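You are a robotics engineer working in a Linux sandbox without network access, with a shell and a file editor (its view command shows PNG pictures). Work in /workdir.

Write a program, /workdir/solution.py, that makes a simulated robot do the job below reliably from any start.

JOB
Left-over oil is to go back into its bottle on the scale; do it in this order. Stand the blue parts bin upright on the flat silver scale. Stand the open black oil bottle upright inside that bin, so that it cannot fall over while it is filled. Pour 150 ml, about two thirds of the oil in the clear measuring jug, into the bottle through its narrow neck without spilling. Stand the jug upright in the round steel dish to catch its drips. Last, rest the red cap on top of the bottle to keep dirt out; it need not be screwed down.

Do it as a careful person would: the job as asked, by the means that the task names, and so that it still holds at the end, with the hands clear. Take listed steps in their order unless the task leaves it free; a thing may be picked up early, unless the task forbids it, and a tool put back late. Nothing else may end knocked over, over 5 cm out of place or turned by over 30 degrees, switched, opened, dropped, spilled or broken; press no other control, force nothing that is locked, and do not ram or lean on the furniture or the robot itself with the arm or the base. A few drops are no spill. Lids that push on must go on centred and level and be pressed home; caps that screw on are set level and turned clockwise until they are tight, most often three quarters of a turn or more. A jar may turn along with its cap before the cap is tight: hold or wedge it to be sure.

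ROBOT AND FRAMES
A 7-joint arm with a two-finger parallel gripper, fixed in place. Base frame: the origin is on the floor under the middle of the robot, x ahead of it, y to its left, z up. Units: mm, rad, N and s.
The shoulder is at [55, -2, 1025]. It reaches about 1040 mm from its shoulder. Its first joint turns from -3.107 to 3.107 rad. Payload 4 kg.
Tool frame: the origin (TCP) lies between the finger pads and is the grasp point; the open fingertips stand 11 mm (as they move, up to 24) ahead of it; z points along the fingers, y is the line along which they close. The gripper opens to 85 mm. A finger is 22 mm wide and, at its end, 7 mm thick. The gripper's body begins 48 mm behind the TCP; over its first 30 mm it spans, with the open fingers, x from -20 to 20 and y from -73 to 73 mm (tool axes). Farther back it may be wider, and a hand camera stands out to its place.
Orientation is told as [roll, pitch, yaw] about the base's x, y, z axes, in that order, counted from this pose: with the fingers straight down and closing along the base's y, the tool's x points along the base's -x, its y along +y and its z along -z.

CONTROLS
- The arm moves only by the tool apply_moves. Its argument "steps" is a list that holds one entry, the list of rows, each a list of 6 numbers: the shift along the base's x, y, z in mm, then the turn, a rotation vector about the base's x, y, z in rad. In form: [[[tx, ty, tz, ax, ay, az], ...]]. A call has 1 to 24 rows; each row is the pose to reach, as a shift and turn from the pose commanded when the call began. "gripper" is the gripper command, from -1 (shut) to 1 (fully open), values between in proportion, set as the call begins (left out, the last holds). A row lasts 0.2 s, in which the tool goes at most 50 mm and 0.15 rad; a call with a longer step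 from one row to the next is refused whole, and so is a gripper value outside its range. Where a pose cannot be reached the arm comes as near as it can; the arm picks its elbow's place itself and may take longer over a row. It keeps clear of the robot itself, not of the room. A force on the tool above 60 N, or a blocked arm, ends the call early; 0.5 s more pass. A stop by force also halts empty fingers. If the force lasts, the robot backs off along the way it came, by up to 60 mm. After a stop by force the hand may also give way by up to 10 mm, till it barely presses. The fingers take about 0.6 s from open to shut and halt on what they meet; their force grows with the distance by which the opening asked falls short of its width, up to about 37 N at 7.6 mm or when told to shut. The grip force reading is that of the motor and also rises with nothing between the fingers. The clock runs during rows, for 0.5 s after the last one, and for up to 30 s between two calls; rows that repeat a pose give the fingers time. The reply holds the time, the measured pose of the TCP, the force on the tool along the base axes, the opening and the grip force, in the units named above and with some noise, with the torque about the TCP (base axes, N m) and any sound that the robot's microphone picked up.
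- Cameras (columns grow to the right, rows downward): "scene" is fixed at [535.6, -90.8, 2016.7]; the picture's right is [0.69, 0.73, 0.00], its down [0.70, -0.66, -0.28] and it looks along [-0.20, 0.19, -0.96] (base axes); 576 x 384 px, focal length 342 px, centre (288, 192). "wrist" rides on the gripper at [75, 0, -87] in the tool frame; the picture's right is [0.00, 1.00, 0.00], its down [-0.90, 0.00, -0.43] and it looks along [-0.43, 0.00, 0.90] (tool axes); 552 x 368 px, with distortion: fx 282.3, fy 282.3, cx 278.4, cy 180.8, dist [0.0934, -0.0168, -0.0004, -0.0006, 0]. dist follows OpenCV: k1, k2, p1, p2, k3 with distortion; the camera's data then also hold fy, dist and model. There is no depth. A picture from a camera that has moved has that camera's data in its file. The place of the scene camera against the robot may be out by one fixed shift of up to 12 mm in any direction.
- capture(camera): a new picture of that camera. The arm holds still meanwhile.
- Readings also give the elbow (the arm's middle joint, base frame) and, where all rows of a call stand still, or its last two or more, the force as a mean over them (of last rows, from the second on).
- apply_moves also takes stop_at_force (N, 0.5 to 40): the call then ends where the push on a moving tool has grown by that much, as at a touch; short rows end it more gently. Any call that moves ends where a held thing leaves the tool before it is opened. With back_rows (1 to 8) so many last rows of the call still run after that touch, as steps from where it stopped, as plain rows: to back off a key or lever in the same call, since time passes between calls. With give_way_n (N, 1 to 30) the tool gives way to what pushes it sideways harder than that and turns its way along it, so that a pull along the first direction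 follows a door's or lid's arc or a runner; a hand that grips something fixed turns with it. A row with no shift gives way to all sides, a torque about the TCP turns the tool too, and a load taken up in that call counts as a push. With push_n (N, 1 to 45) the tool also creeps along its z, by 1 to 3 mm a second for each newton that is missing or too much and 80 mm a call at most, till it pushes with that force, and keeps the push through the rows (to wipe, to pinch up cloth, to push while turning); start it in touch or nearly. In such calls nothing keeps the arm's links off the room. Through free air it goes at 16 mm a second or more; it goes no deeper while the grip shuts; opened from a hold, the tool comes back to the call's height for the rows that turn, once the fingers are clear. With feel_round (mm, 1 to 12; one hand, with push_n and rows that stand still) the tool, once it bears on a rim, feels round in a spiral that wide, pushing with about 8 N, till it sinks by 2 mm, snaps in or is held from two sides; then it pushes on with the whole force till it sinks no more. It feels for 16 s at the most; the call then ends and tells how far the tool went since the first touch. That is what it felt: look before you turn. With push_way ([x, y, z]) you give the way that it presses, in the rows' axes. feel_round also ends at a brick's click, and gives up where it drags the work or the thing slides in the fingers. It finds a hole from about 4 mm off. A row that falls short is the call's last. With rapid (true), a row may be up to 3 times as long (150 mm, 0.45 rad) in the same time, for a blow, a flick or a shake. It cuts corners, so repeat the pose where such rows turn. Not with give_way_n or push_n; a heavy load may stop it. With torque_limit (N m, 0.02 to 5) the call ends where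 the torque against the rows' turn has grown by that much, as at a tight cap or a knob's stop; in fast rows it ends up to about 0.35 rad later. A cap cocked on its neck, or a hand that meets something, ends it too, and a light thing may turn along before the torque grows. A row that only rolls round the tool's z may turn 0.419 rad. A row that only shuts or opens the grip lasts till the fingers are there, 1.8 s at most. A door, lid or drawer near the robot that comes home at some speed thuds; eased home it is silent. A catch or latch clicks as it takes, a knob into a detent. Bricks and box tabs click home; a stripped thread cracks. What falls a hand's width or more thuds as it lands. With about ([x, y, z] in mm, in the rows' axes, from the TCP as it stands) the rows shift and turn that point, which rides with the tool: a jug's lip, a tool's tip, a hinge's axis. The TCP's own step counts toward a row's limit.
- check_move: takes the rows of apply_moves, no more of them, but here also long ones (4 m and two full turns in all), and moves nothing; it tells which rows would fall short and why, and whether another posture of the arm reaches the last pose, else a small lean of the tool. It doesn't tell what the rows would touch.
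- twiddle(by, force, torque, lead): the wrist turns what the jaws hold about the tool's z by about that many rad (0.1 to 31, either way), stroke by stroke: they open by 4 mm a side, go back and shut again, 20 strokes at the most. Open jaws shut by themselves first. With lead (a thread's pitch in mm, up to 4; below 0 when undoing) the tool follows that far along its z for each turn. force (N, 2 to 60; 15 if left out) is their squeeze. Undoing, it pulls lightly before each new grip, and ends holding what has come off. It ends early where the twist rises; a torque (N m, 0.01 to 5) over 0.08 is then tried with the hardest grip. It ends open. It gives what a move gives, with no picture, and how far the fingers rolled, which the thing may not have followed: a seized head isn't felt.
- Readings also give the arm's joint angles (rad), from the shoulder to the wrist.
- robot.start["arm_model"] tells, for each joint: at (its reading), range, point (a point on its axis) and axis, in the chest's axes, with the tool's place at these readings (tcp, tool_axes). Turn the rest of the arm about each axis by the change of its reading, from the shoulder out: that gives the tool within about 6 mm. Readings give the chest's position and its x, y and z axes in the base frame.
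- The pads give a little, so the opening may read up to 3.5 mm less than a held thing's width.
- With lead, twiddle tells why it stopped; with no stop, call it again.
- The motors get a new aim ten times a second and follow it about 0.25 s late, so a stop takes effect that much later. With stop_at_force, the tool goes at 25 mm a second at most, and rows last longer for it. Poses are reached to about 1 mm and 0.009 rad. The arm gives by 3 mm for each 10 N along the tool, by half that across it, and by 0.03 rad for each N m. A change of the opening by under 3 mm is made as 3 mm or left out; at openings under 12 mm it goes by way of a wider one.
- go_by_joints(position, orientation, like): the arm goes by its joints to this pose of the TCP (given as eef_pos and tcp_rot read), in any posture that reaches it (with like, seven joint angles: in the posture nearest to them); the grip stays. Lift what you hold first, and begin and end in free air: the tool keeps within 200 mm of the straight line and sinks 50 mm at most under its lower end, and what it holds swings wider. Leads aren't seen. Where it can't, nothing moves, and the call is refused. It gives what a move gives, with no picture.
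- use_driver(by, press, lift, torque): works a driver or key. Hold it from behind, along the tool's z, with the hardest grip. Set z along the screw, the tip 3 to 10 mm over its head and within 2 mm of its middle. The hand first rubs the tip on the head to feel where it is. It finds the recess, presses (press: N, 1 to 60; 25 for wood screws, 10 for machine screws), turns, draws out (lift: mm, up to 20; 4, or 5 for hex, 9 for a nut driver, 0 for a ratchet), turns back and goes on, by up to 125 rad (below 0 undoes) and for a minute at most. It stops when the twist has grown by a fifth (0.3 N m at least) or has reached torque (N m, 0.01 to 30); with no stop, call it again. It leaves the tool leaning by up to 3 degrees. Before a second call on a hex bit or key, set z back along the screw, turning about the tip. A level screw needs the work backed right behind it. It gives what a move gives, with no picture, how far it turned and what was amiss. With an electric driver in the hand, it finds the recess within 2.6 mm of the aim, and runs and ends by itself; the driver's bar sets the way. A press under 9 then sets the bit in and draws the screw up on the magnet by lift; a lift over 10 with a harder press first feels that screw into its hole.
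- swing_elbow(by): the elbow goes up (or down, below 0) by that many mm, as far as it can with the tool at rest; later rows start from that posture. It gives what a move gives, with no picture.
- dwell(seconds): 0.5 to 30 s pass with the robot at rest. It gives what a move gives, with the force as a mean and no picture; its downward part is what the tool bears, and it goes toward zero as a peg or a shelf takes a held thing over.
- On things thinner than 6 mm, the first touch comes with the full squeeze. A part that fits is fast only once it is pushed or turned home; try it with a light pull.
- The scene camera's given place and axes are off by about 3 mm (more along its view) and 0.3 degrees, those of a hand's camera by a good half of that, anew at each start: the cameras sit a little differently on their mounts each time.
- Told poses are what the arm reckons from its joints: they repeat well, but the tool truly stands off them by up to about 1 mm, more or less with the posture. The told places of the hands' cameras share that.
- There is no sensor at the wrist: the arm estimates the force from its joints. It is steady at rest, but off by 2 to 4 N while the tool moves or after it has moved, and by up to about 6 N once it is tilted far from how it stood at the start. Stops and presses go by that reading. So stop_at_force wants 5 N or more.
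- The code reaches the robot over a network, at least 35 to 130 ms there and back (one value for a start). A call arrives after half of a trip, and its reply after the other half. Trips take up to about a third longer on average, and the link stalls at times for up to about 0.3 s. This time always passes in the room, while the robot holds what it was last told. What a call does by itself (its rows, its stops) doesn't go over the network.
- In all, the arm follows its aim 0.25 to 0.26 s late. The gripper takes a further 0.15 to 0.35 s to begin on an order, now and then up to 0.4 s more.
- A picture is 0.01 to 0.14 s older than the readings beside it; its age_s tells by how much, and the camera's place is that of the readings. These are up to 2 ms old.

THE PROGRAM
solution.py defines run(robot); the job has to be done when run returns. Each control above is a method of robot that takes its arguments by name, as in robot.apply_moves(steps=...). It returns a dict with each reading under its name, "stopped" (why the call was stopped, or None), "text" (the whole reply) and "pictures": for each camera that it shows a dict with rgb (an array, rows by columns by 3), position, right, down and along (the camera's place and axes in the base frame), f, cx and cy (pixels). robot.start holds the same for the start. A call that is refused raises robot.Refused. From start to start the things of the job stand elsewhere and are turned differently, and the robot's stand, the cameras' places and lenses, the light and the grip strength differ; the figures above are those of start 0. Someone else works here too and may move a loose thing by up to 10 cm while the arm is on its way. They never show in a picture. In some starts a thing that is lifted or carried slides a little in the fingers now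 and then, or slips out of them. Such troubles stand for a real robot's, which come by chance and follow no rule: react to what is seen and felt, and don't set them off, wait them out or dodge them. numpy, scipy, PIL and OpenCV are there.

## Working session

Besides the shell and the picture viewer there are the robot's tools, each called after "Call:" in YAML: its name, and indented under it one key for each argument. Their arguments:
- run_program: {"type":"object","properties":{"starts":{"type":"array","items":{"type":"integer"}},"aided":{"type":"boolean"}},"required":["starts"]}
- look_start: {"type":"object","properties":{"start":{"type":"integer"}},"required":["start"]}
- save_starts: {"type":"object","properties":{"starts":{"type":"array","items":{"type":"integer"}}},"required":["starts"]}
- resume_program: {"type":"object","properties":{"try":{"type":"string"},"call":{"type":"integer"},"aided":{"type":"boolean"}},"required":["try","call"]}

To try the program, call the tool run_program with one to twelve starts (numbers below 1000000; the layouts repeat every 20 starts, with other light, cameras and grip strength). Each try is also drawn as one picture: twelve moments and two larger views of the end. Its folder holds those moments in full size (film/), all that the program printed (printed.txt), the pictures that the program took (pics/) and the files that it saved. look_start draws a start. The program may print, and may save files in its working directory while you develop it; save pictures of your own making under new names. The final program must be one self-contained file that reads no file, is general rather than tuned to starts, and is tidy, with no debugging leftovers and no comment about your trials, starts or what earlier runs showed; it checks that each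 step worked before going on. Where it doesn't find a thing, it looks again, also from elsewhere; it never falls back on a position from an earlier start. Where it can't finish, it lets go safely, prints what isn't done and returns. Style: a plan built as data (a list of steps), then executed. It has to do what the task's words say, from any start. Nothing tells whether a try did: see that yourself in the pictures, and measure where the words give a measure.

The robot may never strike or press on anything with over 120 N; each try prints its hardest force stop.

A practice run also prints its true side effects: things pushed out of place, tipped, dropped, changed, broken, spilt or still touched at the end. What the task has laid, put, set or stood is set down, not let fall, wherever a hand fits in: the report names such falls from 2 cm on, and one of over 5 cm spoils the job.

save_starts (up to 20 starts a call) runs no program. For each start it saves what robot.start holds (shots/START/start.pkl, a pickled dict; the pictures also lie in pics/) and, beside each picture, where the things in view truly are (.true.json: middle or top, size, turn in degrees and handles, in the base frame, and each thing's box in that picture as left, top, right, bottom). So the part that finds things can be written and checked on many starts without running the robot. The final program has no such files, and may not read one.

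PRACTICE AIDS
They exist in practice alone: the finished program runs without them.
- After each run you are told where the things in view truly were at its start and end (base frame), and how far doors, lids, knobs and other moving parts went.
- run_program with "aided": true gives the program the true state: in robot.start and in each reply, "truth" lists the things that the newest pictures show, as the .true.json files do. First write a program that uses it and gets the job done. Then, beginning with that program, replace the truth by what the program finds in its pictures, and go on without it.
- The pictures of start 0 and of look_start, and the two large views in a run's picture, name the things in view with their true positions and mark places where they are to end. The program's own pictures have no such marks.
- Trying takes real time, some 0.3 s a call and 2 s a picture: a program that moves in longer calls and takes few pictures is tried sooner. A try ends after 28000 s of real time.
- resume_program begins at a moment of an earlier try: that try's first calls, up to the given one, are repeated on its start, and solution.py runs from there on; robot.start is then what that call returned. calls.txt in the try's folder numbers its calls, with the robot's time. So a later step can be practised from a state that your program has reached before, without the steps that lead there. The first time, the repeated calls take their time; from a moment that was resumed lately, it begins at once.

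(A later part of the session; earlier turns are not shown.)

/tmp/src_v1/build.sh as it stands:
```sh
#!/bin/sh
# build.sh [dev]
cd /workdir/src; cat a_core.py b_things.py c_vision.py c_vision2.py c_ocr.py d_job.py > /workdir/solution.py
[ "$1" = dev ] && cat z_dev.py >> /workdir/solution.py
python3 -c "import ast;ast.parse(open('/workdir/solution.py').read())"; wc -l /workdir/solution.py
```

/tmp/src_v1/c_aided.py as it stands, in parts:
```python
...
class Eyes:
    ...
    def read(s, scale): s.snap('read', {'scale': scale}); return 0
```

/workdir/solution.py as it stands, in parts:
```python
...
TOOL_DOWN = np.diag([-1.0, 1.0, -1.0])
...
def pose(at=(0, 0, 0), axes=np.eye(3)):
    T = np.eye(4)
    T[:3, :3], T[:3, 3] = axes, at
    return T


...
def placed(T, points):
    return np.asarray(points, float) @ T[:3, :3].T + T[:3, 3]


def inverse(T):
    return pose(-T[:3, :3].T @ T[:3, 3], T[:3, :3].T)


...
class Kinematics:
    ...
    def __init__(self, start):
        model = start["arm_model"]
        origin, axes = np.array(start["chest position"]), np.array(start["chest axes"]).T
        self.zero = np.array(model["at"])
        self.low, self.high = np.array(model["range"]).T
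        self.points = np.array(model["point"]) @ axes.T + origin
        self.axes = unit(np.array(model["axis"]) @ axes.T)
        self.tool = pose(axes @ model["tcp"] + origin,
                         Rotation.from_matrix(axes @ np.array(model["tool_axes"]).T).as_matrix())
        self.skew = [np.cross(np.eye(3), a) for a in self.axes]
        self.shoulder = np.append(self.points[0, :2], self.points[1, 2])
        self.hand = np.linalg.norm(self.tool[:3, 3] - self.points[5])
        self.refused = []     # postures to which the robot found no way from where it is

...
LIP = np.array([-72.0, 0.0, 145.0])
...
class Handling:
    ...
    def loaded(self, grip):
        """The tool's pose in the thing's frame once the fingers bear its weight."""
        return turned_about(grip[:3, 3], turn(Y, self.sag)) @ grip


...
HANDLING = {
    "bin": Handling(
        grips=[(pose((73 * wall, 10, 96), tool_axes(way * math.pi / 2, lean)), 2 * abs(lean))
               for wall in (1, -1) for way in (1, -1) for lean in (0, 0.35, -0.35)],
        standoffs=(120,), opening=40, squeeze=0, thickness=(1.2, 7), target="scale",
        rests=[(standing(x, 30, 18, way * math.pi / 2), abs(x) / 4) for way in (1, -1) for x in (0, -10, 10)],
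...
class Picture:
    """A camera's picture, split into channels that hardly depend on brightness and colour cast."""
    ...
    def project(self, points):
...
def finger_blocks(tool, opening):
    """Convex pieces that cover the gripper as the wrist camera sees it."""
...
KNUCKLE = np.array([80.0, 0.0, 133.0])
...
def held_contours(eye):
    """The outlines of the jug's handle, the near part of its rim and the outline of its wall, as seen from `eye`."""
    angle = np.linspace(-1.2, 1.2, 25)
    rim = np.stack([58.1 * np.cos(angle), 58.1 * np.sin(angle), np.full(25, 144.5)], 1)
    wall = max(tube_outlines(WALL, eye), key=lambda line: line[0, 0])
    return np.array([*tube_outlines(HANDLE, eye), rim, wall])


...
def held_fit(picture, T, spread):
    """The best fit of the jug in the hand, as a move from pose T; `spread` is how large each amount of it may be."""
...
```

View /tmp/m.png

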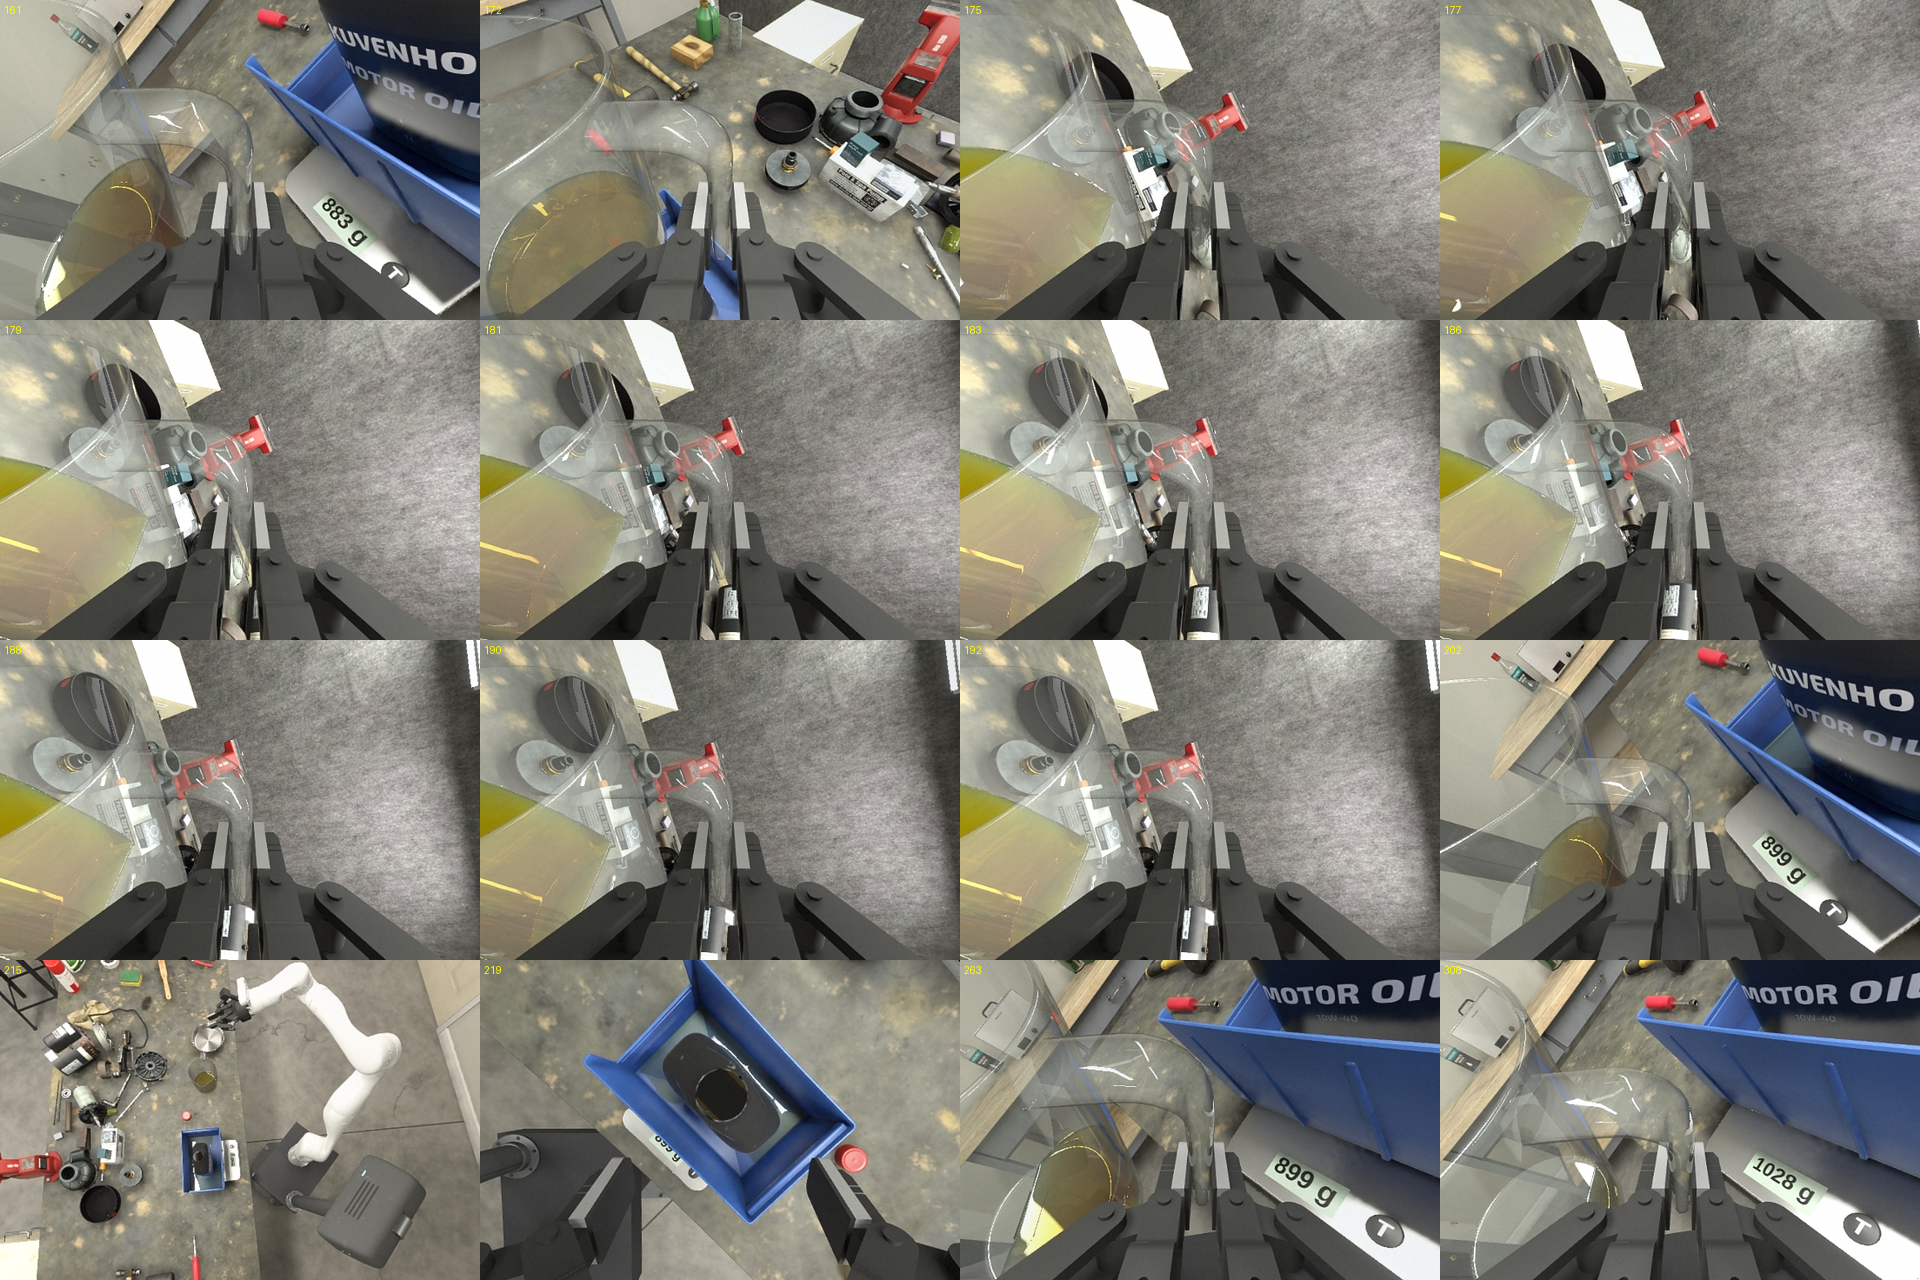

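```bash
cd /workdir/src && cat x21.py | head -60; cat x22.py; cat z_resume.py; cat z_rec.py; ls ../runs | tr '\n' ' ' | cut -c1-3000
```

```text
exec(open('/workdir/src/vh.py').read()); exec(open('/workdir/src/c_hand.py').read())
from scipy.optimize import minimize
np.set_printoptions(suppress=True,linewidth=200,precision=2)
HANDLE_SECTIONS=np.array([[58,132.3,11.2,5.7],[76,133.1,10.8,5.9],[86,131.4,10.4,6.1],[92.1,125,10,5.8],[95.4,116,9.7,5.5]]); WALL[:,2:]=[[51.2],[58.4]]
G=[]; C={}
def jt(d): return [t for t in d['truth'] if t['name']=='measuring jug'][0]
for r,a,b in(('143',54,80),('143',31,42),('73211',31,43),('73211',47,60),('205',31,42),('205',48,53),('206',31,42),('206',45,60),('109',31,42),('109',46,60),('117',31,42),('117',58,70)):
    ds=[load(f) for f in sorted(glob.glob(f'/workdir/runs/033_start{r}/p*_held.pkl')) if a<=int(f.split('/p')[-1][:2])<=b][:10]
    Ps=[Picture(d['pic'],finger_blocks(d['pose'],d['width'])) for d in ds]; F=np.mean([streaks(P,1.5) for P in Ps],0); d=ds[-1]; T=d['pose']@inverse(d['grip'])
    loc=lambda d,p:placed(inverse(d['pose']@inverse(d['grip'])),p)
    e=np.mean([loc(d,jt(d)['centre'])-[14,0,72.5] for d in ds],0); h=np.mean([loc(d,jt(d)['handles'][0])-[94.6,0,80] for d in ds],0)
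    G.append(dict(P=Ps[-1],F=F,T0=T,e=e,h=h,r=r,x=np.zeros(6),eye=Ps[-1].eye.copy(),R=d['pose'][:3,:3],T1=T@pose(e))); C[r]=np.zeros(3)
def six(T,x): return T@turned_about(np.array([14,0,72.5]),turn(x[3:],1/60))@pose(x[:3])
I=np.eye(4)[None]
def sc(g,x,c,M=I): g['P'].eye=g['eye']+g['R']@c; return held_scores(g['P'],g['F'],six(g['T1'],x),M)
def pen(g,x):
    D=inverse(g['T0'])@six(g['T1'],x); a=placed(D,(14,0,72.5))-(14,0,72.5)-g['e']; b=placed(D,(94.6,0,80))-(94.6,0,80)-g['h']; return 0.05*(a@a+b@b)+0.002*x[3]**2
for r in C:
    gs=[g for g in G if g['r']==r]; cs=block(*[np.arange(-5,5.1,1)]*3); RM=np.array([turned_about(np.array([14,0,72.5]),turn(X,a)) for a in np.arange(-.06,.061,.012)])
    s=[sum((sc(g,np.zeros(6),c,RM).mean(1)-0.002*(np.arange(-5,6)*.72)**2).max() for g in gs)-0.002*c@c for c in cs]; C[r]=cs[np.argmax(s)]
    for g in gs: g['x'][3]=60*np.arange(-.06,.061,.012)[sc(g,np.zeros(6),C[r],RM).mean(1).argmax()]
for it in range(4):
    for r in C:
        gs=[g for g in G if g['r']==r]
        def f(v): return sum(pen(g,v[3+6*i:9+6*i])-sc(g,v[3+6*i:9+6*i],v[:3]).mean() for i,g in enumerate(gs))+0.002*v[:3]@v[:3]
        v=minimize(f,np.concatenate([C[r]]+[g['x'] for g in gs]),method='BFGS',options=dict(maxiter=25,eps=.1)).x; C[r]=v[:3]
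        for i,g in enumerate(gs): g['x']=v[3+6*i:9+6*i]
    H0=HANDLE_SECTIONS.copy(); W0=WALL.copy()
    def f(x):
        global HANDLE_SECTIONS,RIM_RADIUS,RIM_HEIGHT
        HANDLE_SECTIONS=H0.copy(); HANDLE_SECTIONS[:3,1]+=x[:3]; HANDLE_SECTIONS[3:,0]+=x[3:5]; HANDLE_SECTIONS[:,2]+=x[5]+x[6]*np.linspace(-1,1,5); HANDLE_SECTIONS[:,3]+=x[7]+x[8]*np.linspace(-1,1,5); RIM_RADIUS,RIM_HEIGHT=R0+x[9:11]; WALL[:,2:]=W0[:,2:]+x[11:,None]
        return -np.mean([sc(g,g['x'],C[g['r']]).mean() for g in G])+0.002*x@x
    R0=np.array([RIM_RADIUS,RIM_HEIGHT]); r=minimize(f,np.zeros(13),method='Powell',options=dict(maxiter=3)); f(r.x); print(r.fun)
print(HANDLE_SECTIONS,WALL,RIM_RADIUS,RIM_HEIGHT,C)
for g in G:
    D=inverse(g['T0'])@six(g['T1'],g['x']); print(g['r'],sc(g,g['x'],C[g['r']])[0],'true',g['e'],g['h'],'lip',placed(D,LIP)-LIP,np.degrees(Rotation.from_matrix(D[:3,:3]).as_rotvec()))
exec(open('/workdir/src/vh.py').read()); exec(open('/workdir/src/c_hand.py').read().replace('0.03 * ((amounts',sys.argv[2]+' * ((amounts'))
np.set_printoptions(suppress=True,linewidth=200,precision=1)
def jt(d): return ([t for t in d['truth'] if t['name']=='measuring jug'] or [None])[0]
num=lambda f:int(f.split('/p')[-1].split('_')[0])
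def pic(d): return Picture(d['pic'],finger_blocks(d['pose'],d['width']))
mode=sys.argv[1]; rows=[]
for r in sorted(glob.glob('/workdir/runs/03[345]_*')):
    fs=sorted(glob.glob(r+'/p*_held.pkl'),key=num); last=None
    for k,f in enumerate(fs):
        d=load(f); t=jt(d)
        if t is None: continue
        C=d['pose']@inverse(d['grip']); e=placed(inverse(C),t['centre'])-[14,0,72.5]; h=placed(inverse(C),t['handles'][0])-[94.6,0,80]
        if last is None or not np.allclose(last,d['grip']):
            fit=held_fit(pic(d),C@pose(e*Z),(3,5,3,.055,0,.055)); bias=(placed(fit.pose,KNUCKLE)-KNUCKLE)*(mode=='A',0,1); last=d['grip']; continue
        if k%2 or C[2,2]>.7: continue
        fit=held_fit(pic(d),C@pose(bias-6*Z),(0,5,13,.055,0,.055) if mode=='A' else (2.5,5,13,.055,0,.055)); L=placed(fit.pose,LIP)-LIP-6*Z
        rows.append([fit.match,L[1],L[2],e[1]+(e[1]-h[1])*86/80,e[2]])
R=np.array(rows); print(sys.argv[1:],len(R),'match min',R[:,0].min().round(2),'z err',(R[:,2]-R[:,4]).mean().round(1),(R[:,2]-R[:,4]).std().round(1),abs(R[:,2]-R[:,4]).max().round(1),' lateral',[(k,np.sqrt(np.mean((k*R[:,1]-R[:,3])**2)).round(1).item(),abs(k*R[:,1]-R[:,3]).max().round(1).item()) for k in (0,.3,.5,.7,1)])

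# ======== resume at the cap step (development only)
def _survey(s, _=None):
    _label('survey'); s.arm.grip(85); s.arm.move(at_height(s.arm.pose, max(s.arm.pose[2, 3], FREE_AIR))); s.arm.capture('scene')
    d = pickle.load(open('@PKL@', 'rb')); s.things = dict(d['scene']); s.homes = dict(s.things); s.poured = 137
PLAN[:5] = [PLAN[0]._replace(do=_survey)]
def tilt_jug(s, yaw, tilt, rate):
    mouth, now = placed(s.things["bottle"], MOUTH), math.acos(min(1, s.carried()[2, 2]))
    if rate < 0.1: rate = 0.04
    tilts = np.linspace(now, tilt, math.ceil(abs(tilt - now) / rate / 0.2) + 2)[1:]
    _label('held')
    if now < 0.1: s.arm.capture('wrist')
    for part in np.array_split(tilts, math.ceil(len(tilts) / (5 if rate < .1 else 8 if tilt else 24))):
        s.arm.follow([shifted(pouring_pose(mouth, yaw, t), turn(Z, yaw) @ Dev.off) @ s.grip for t in part]); s.arm.capture('wrist')
Job.tilt_jug = tilt_jug
PLAN[4:] = []
OFF = {(141, 453): (-10, 0), (177, 629): (-6, 0), (106, 417): (13, 0), (177, 559): (17, 0), (212, 453): (2, 11)}
def _off(s, r, robot):
    o = OFF.get(tuple(Dev.T['bin'][:2, 3].round().astype(int)), (6, 0)); Dev.off = np.array([o[0] - 6, o[1], 0]); print('offset', o)
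_wrap(Job, '__init__', after=_off)
def _g(s):
    if s.held == 'jug' and s.arm.pose[2, 3] < BENCH + 130: _label('grasp' if s.arm.pose[2, 3] < BENCH + 90 else 'lifted'); s.arm.capture('wrist')
_wrap(Job, 'check_grip', _g)
002_start0 003_start11 004_start11 005_start11 006_start0 007_start3 008_start0 009_start0 010_start0 011_start0 012_start0 013_start0 014_start3 015_start11 016_start3 017_start3 018_start3 019_start3 020_start3 021_start21 021_start26 021_start31 021_start37 021_start52 021_start75 022_start100 022_start101 022_start102 022_start103 023_start104 023_start105 023_start106 023_start107 023_start108 023_start109 023_start110 023_start111 023_start112 023_start113 023_start122 023_start123 024_start108 024_start109 024_start112 024_start114 024_start115 024_start117 024_start119 024_start120 025_start109 025_start112 025_start114 025_start117 025_start126 025_start133 025_start143 025_start151 026_start140 026_start142 026_start145 026_start159 027_start159 028_start141 028_start153 028_start155 028_start159 029_start153 029_start161 029_start170 030_start200 030_start201 030_start202 030_start203 030_start204 030_start205 030_start206 030_start207 030_start208 030_start209 031_start128433 031_start256774 031_start391095 031_start4810 031_start507316 031_start644857 031_start73211 031_start781238 031_start90512 031_start935679 032_start73211 033_start109 033_start117 033_start143 033_start205 033_start206 033_start73211 034_start200 034_start201 034_start203 034_start207 034_start208 035_start109 035_start117 035_start143 035_start205 035_start206 035_start73211 036_start73211 037_start113 037_start200 037_start207 038_start117 038_start200 038_start207 039_start117 039_start203 039_start207 040_start102 040_start104 040_start111 040_start115 040_start117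 041_start159084 041_start264786 041_start330462 041_start48221 041_start517368 041_start612340 041_start702645 041_start83449 041_start871903 041_start945127 042_start118757 042_start215873 042_start349035 042_start428190 042_start452979 042_start587614 042_start661296 042_start76531 042_start794318 042_start903452 043_start159084 043_start330462 043_start76531 043_start903452 044_start147302 044_start270543 044_start392125 044_start459648 044_start536720 044_start628389 044_start63866 044_start714907 044_start805284 044_start981461 
```

Call:
save_starts:
  starts: [147302,63866]

```text
shots/147302: start.pkl, pics/000_scene.true.json, pics/000_wrist.true.json
shots/63866: start.pkl, pics/000_scene.true.json, pics/000_wrist.true.json
```

```bash
cd /workdir/src && cat > x33.py <<'EOF'
"""Replays LipWatch on saved pictures: x33.py run side lean slid first n..."""
import sys, glob, json, math, pickle
import numpy as np, cv2
sys.path.insert(0, '/workdir')
from solution import *
from PIL import Image
np.set_printoptions(suppress=True, linewidth=200, precision=1)
run_, ns = sys.argv[1], sys.argv[2:]
st = pickle.load(open(f'/workdir/shots/{run_.split("start")[1]}/start.pkl', 'rb'))
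cam = lambda d: pose(d['position'], Rotation.from_matrix(np.array([d['right'], d['down'], d['along']]).T).as_matrix())
tool0 = pose(st['eef_pos'], Rotation.from_euler('xyz', st['tcp_rot']).as_matrix() @ TOOL_DOWN)
mount = inverse(tool0) @ cam(st['pictures']['wrist'])
def load(n):
    f = f'/workdir/runs/{run_}/pics/{n}_wrist.png'
    d = json.load(open(f[:-4] + '.json')); d['rgb'] = np.array(Image.open(f).convert('RGB')); T = cam(d) @ inverse(mount)
    return Picture(d, finger_blocks(T, 10)), T
P, T = load(ns[0])
grips = [HANDLING['jug'].loaded(g) for g, _ in HANDLING['jug'].grips]
g = max(grips, key=lambda g: (T @ inverse(g))[2, 2])
fit = held_fit(P, T @ inverse(g) @ pose(-10 * Z), (3, 5, 14, .055, 0, .055)); k = placed(fit.pose, KNUCKLE) - KNUCKLE - 10 * Z
print('first', round(fit.match, 2), 'knuckle', k, 'rot', np.degrees(Rotation.from_matrix(fit.pose[:3, :3]).as_rotvec()))
base = pose(k * (1, 0, 1)); ims = []
for n in ns:
    P, T = load(n); J = T @ inverse(g) @ base; out = f'{n} tilt {math.degrees(math.acos(min(1, J[2, 2]))):.0f} lip {placed(J, LIP)}'
    im = P.rgb.astype(np.uint8).copy()
    for spread, col in (((0, 5, 13, .055, 0, .055), (255, 0, 0)), ((0, 12, 16, .16, 0, .16), (0, 255, 0))):
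        fit = held_fit(P, J @ pose(-6 * Z), spread); F = J @ pose(-6 * Z) @ fit.pose
        out += f' | m {fit.match:.2f} lip {placed(fit.pose, LIP) - LIP - 6 * Z} kn {placed(fit.pose, KNUCKLE) - KNUCKLE - 6 * Z} r {np.degrees(Rotation.from_matrix(fit.pose[:3, :3]).as_rotvec())[::2]}'
        for p in P.project(placed(F, held_contours(placed(inverse(F), P.eye)).reshape(-1, 3))): cv2.circle(im, tuple(np.round(p).astype(int).tolist()), 1, col, -1)
    print(out); cv2.putText(im, n, (3, 14), 0, .5, (255, 255, 0), 1); ims.append(cv2.resize(im[:, :360], None, fx=1.3, fy=1.3, interpolation=cv2.INTER_CUBIC))
ims = ims[:8]; ims += [0 * ims[0]] * (-len(ims) % 4)
Image.fromarray(np.vstack([np.hstack(ims[i:i + 4]) for i in range(0, len(ims), 4)])).save('/tmp/m.png')
EOF
export OMP_NUM_THREADS=1; time python3 x33.py 044_start147302 172 175 177 179 183 188 192 202 181 186 190 161
```

```text
Traceback (most recent call last):
  File "/workdir/src/x33.py", line 20, in <module>
    fit = held_fit(P, T @ inverse(g) @ pose(-10 * Z), (3, 5, 14, .055, 0, .055)); k = placed(fit.pose, KNUCKLE) - KNUCKLE - 10 * Z
  File "/workdir/solution.py", line 970, in held_fit
    found = ranked(lattice(steps, spread // steps))[:5]
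            ~~~~~~^^^^^^^^^^^^^^^^^^^^^^^^^^^^^^^^^
  File "/workdir/solution.py", line 968, in ranked
    return amounts[np.argsort(unlikely - agreement(picture, field, T @ nudges(amounts)))]
                                         ~~~~~~~~~^^^^^^^^^^^^^^^^^^^^^^^^^^^^^^^^^^^^^
  File "/workdir/solution.py", line 954, in agreement
    shown = picture.sample(field, pixels.reshape(len(poses), -1, 2)).reshape(pixels.shape)
            ~~~~~~~~~~~~~~^^^^^^^^^^^^^^^^^^^^^^^^^^^^^^^^^^^^^^^^^^
  File "/workdir/solution.py", line 539, in sample
    return cv2.remap(image, flat, None, cv2.INTER_LINEAR).reshape(pixels.shape[:-1] + image.shape[2:])
           ~~~~~~~~~^^^^^^^^^^^^^^^^^^^^^^^^^^^^^^^^^^^^^
cv2.error: OpenCV(4.12.0) /io/opencv/modules/imgproc/src/imgwarp.cpp:1713: error: (-215:Assertion failed) dst.cols < SHRT_MAX && dst.rows < SHRT_MAX && src.cols < SHRT_MAX && src.rows < SHRT_MAX in function 'remap'


real	0m1.901s
user	0m0.976s
sys	0m0.609s
```

View /tmp/m.png

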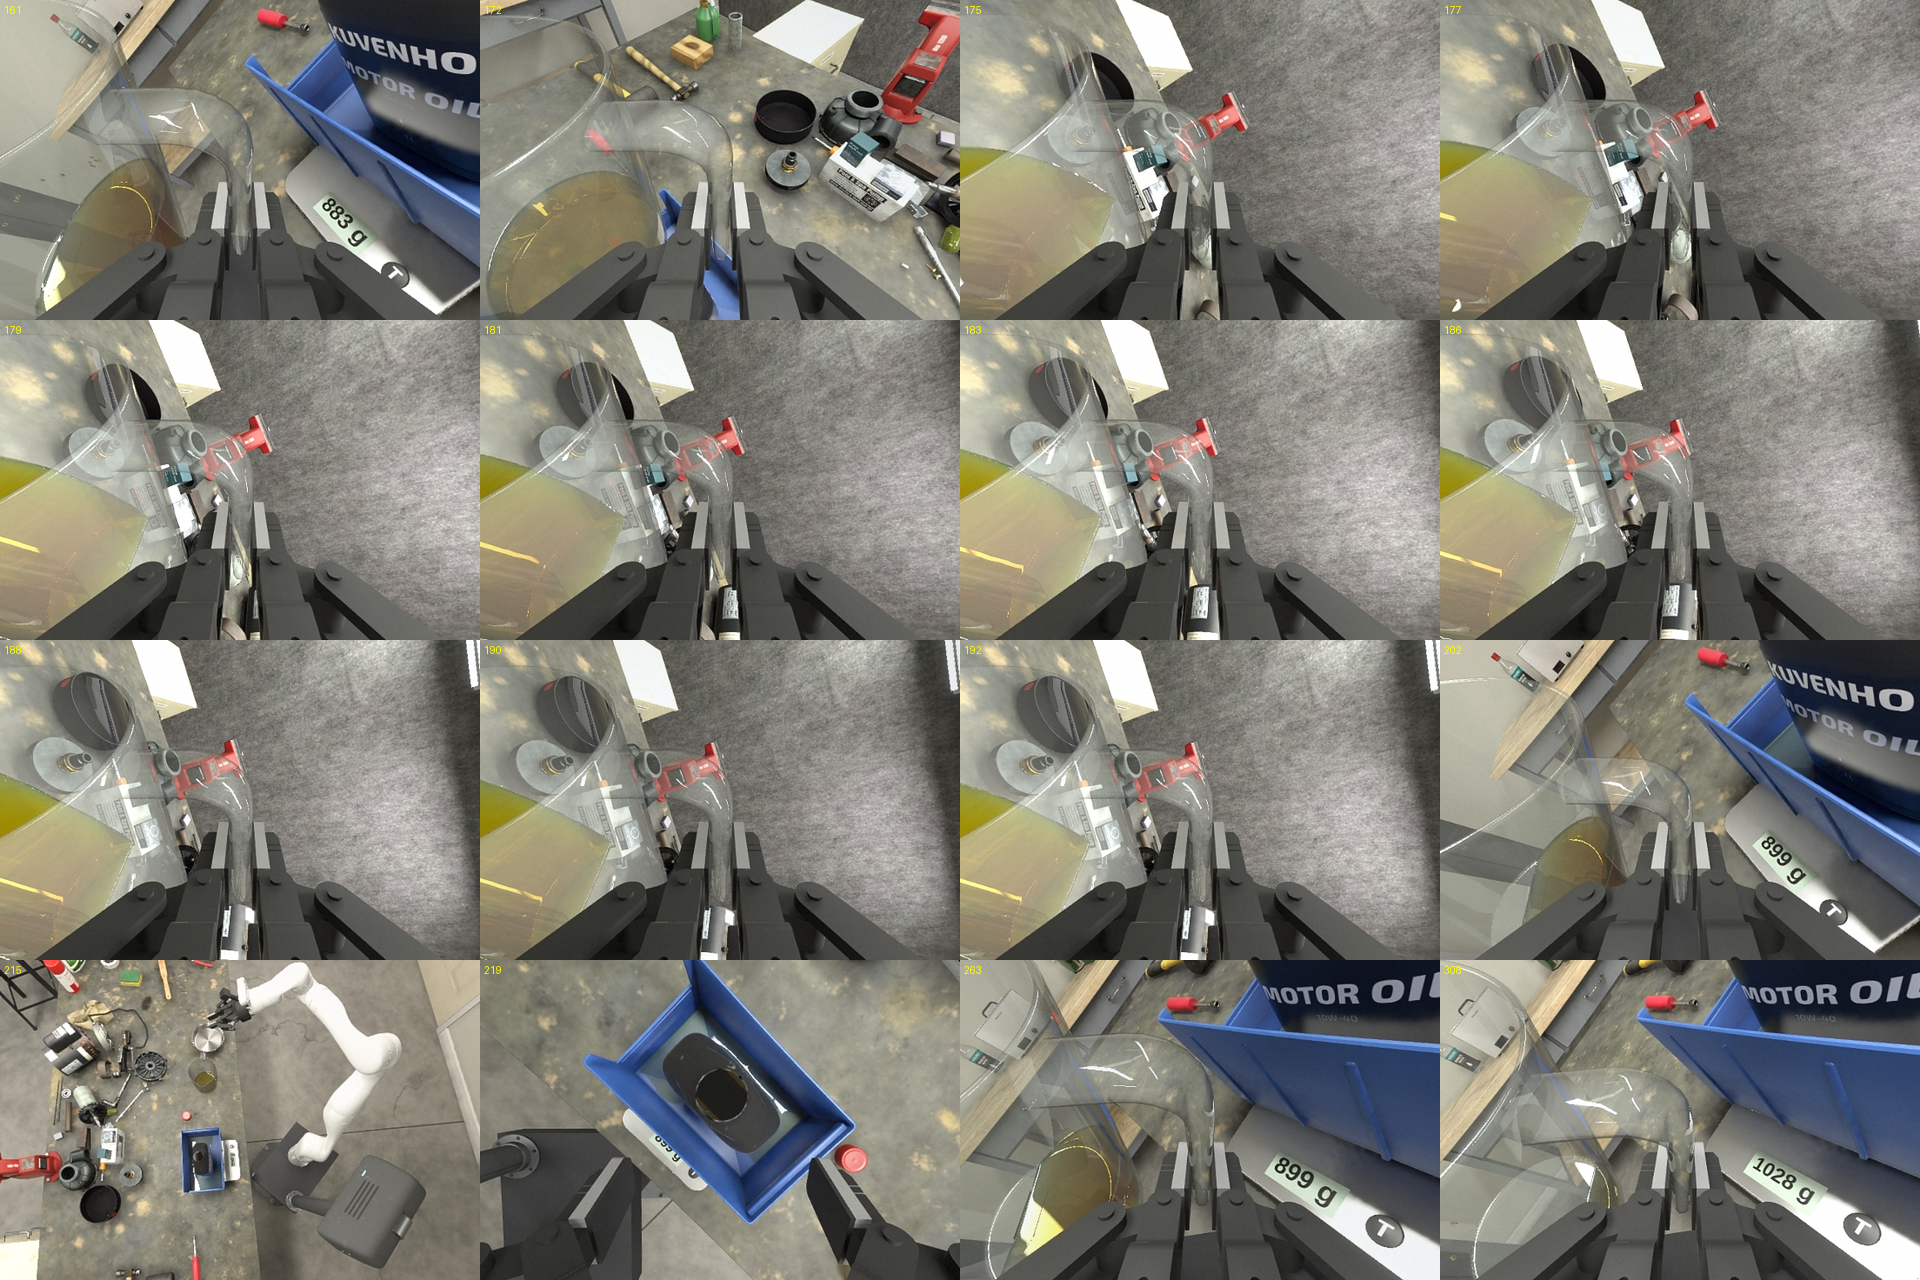

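```bash
cd /workdir/src && python3 - <<'EOF'
s=open('x33.py').read()
s=s.replace("np.set_printoptions","import solution; _ag = solution.agreement\nsolution.agreement = lambda p, f, poses: np.concatenate([_ag(p, f, part) for part in np.array_split(poses, len(poses) // 20000 + 1)])\nnp.set_printoptions",1)
open('x33.py','w').write(s)
EOF
export OMP_NUM_THREADS=1; time python3 x33.py 044_start147302 172 175 177 179 183 188 192 202 181 186 190 161
```

```text
first 0.42 knuckle [  0.    6.2 -12.8] rot [-0.7  0.  -0.7]
172 tilt 1 lip [ 255.1  297.6 1298.8] | m 0.43 lip [ 0.   8.3 -0.3] kn [ 0.   6.2 -0.2] r [-0.7 -0.7] | m 0.59 lip [ 0.4 21.5 -3.8] kn [ 0.  10.2 -3. ] r [-8.6 -3.6]
175 tilt 55 lip [ 350.8  297.1 1122.6] | m 0.39 lip [ 0.1 11.9  0.2] kn [0.  5.2 0.2] r [ 0.  -2.5] | m 0.56 lip [ 0.4 21.9 -3.5] kn [ 0.  10.  -2.8] r [-7.2 -3.9]
177 tilt 58 lip [ 355.5  289.7 1118.8] | m 0.42 lip [0.  7.  1.5] kn [0.  4.  1.5] r [-0.7 -1.1] | m 0.59 lip [ 0.2 20.2 -4.9] kn [ 0.  11.8 -4.2] r [-9.  -2.5]
179 tilt 60 lip [ 356.   292.  1118.3] | m 0.38 lip [0.  2.5 2.8] kn [0.  3.2 2.8] r [-1.1  0.4] | m 0.58 lip [ 0.3 21.6 -4.3] kn [ 0.  10.5 -3.5] r [-7.9 -3.6]
183 tilt 65 lip [ 357.5  292.9 1117.1] | m 0.40 lip [ 0.   7.  -0.7] kn [ 0.   6.2 -0.8] r [ 1.1 -0.4] | m 0.59 lip [ 0.4 21.6 -3.5] kn [ 0.   9.8 -2.8] r [-6.8 -3.9]
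188 tilt 69 lip [ 355.9  293.7 1118. ] | m 0.39 lip [ 0.   7.7 -4. ] kn [ 0.   6.2 -4. ] r [-2.5 -0.4] | m 0.57 lip [ 0.2 18.7 -7.4] kn [ 0.  10.2 -6.8] r [-8.6 -2.5]
192 tilt 69 lip [ 351.9  292.2 1120.1] | m 0.37 lip [ 0.   2.5 -3.2] kn [ 0.   6.  -3.2] r [-1.4  1.4] | m 0.58 lip [ 0.2 19.9 -8.2] kn [ 0.  10.5 -7.5] r [-8.6 -2.9]
202 tilt 35 lip [ 180.3  148.8 1176.6] | m 0.29 lip [ 0.  -0.3 -1.8] kn [ 0.  -0.2 -1.8] r [0.4 0. ] | m 0.54 lip [  0.4  23.1 -13.1] kn [  0.   11.  -12.2] r [-8.2 -3.9]
181 tilt 62 lip [ 355.8  292.8 1118.2] | m 0.37 lip [ 0.  -0.8  3.2] kn [0.  3.  3.2] r [0.  1.4] | m 0.57 lip [ 0.5 22.9 -3.8] kn [ 0. 10. -3.] r [-7.2 -4.3]
186 tilt 67 lip [ 355.4  286.1 1119. ] | m 0.42 lip [0.  6.2 1. ] kn [0.  5.2 1. ] r [ 0.  -0.4] | m 0.54 lip [ 0.2 19.1 -3.1] kn [ 0.  10.  -2.5] r [-7.2 -2.9]
190 tilt 69 lip [ 351.8  292.  1120.7] | m 0.36 lip [ 0.   3.7 -3.2] kn [ 0.   6.2 -3.2] r [-1.4  1.1] | m 0.58 lip [ 0.2 19.9 -8.2] kn [ 0.  10.5 -7.5] r [-8.6 -2.9]
161 tilt 35 lip [ 179.6  151.  1177.5] | m 0.43 lip [0.  8.3 5.7] kn [0.  5.8 5.8] r [-3.2 -0.7] | m 0.58 lip [ 0.5 19.8  4. ] kn [0.  7.  4.8] r [-6.8 -4.3]
real	0m26.346s
user	0m24.089s
sys	0m2.718s
```

View /tmp/m.png

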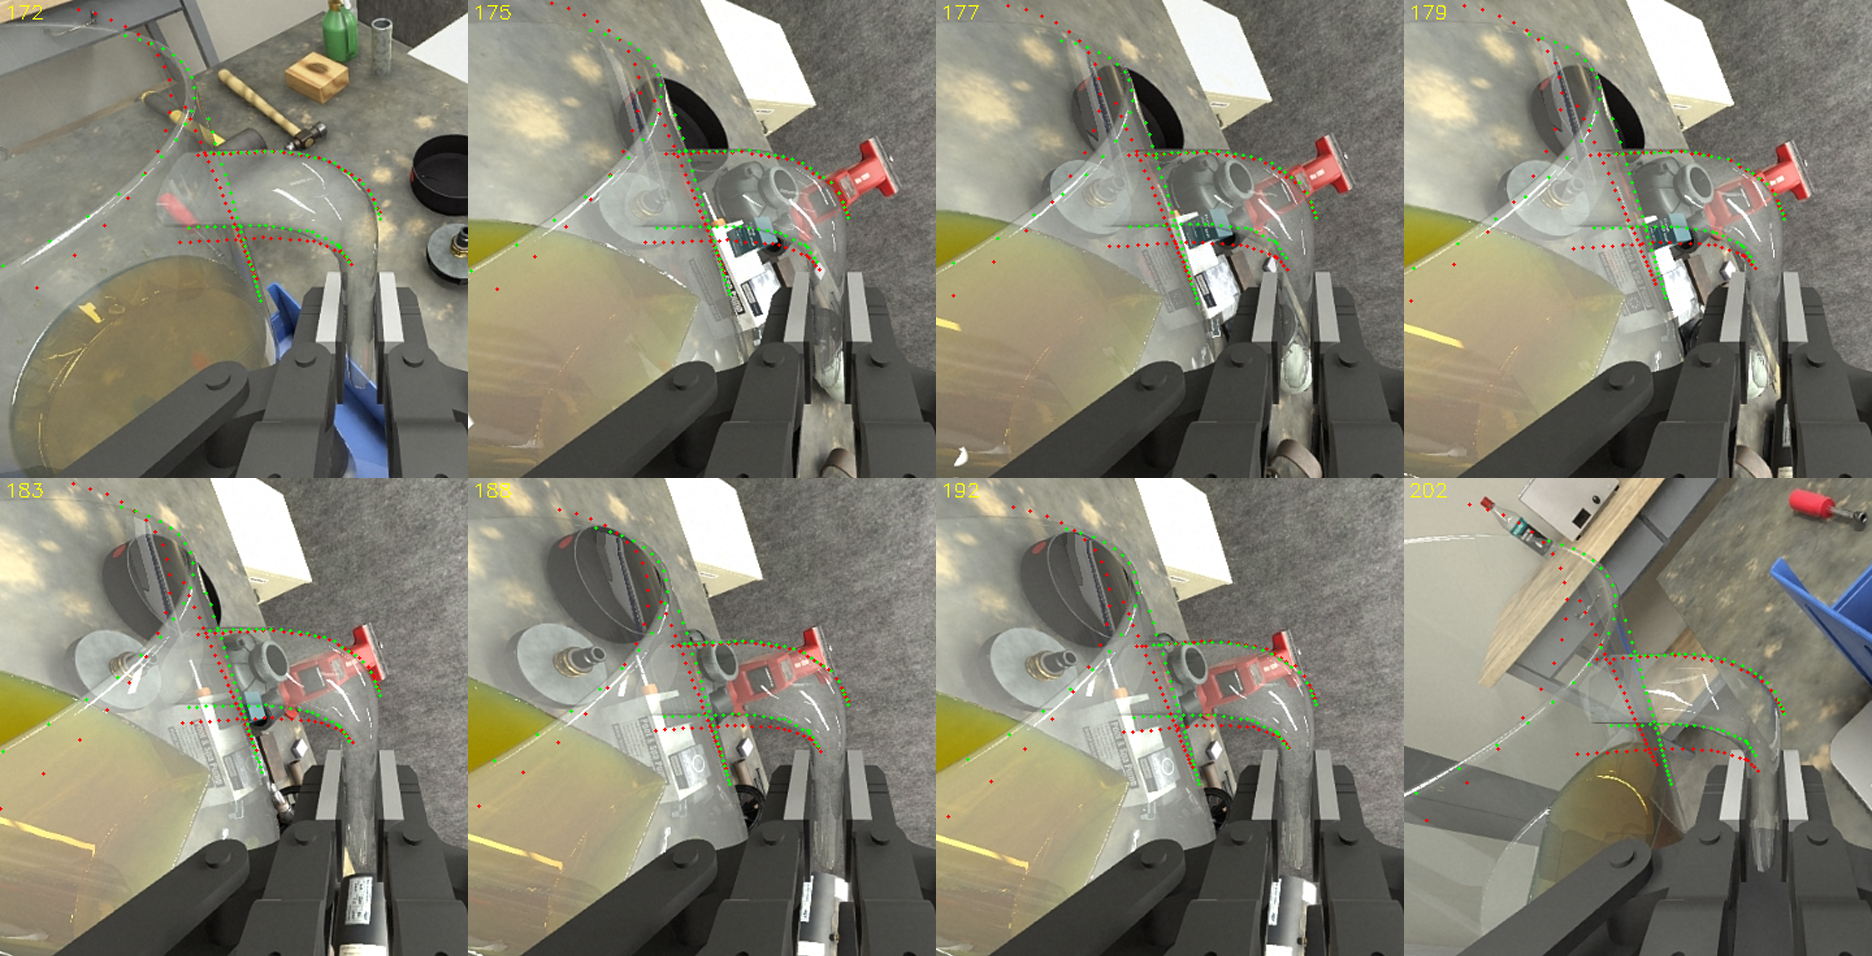

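```bash
cd /workdir; ls; ls src; wc -l src/*.py; cat src/build.sh 2>/dev/null || cat build.sh
```

```text
dev
pics
runs
shots
solution.py
src
start0
a_core.py
b_things.py
both.sh
build.sh
c_aided.py
c_hand.py
c_ocr.py
c_vision.py
c_vision2.py
d_job.py
ev_ocr.py
ev_scene.py
ev_wrist.py
fake.py
final_v1.py.txt
final_v2.py.txt
final_v2b.py.txt
logs.sh
ocrdata.py
old
old24
setsigns.py
sub.py
tune.py
tune_ocr.py
vh.py
x1.py
x10.py
x11.py
x12.py
x13.py
x14.py
x15.py
x16.py
x17.py
x18.py
x19.py
x2.py
x20.py
x21.py
x22.py
x23.py
x24.py
x25.py
x26.py
x27.py
x28.py
x29.py
x3.py
x30.py
x31.py
x32.py
x33.py
x4.py
x5.py
x6.py
x7.py
x8.py
x9.py
z_capdrop.py
z_dev.py
z_fault.py
z_rec.py
z_resume.py
   294 src/a_core.py
   201 src/b_things.py
    37 src/c_aided.py
    95 src/c_hand.py
    63 src/c_ocr.py
   211 src/c_vision.py
   197 src/c_vision2.py
   574 src/d_job.py
    12 src/ev_ocr.py
    18 src/ev_scene.py
    17 src/ev_wrist.py
    48 src/fake.py
    18 src/ocrdata.py
     4 src/setsigns.py
     8 src/sub.py
    49 src/tune.py
    24 src/tune_ocr.py
    27 src/vh.py
    11 src/x1.py
    11 src/x10.py
     6 src/x11.py
    13 src/x12.py
    10 src/x13.py
     8 src/x14.py
    22 src/x15.py
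    13 src/x16.py
     9 src/x17.py
    11 src/x18.py
    17 src/x19.py
    10 src/x2.py
    33 src/x20.py
    36 src/x21.py
    18 src/x22.py
    10 src/x23.py
     9 src/x24.py
    10 src/x25.py
     8 src/x26.py
     9 src/x27.py
    29 src/x28.py
    10 src/x29.py
     5 src/x3.py
    28 src/x30.py
    10 src/x31.py
     7 src/x32.py
    34 src/x33.py
    11 src/x4.py
    13 src/x5.py
    12 src/x6.py
    11 src/x7.py
    13 src/x8.py
    12 src/x9.py
    11 src/z_capdrop.py
    70 src/z_dev.py
    25 src/z_fault.py
    17 src/z_rec.py
     6 src/z_resume.py
  2495 total
#!/bin/sh
# build.sh [dev]
cd /workdir/src; cat a_core.py b_things.py c_vision.py c_vision2.py c_hand.py c_ocr.py d_job.py > /workdir/solution.py
[ "$1" = dev ] && cat z_dev.py >> /workdir/solution.py
python3 -c "import ast;ast.parse(open('/workdir/solution.py').read())"; wc -l /workdir/solution.py
```

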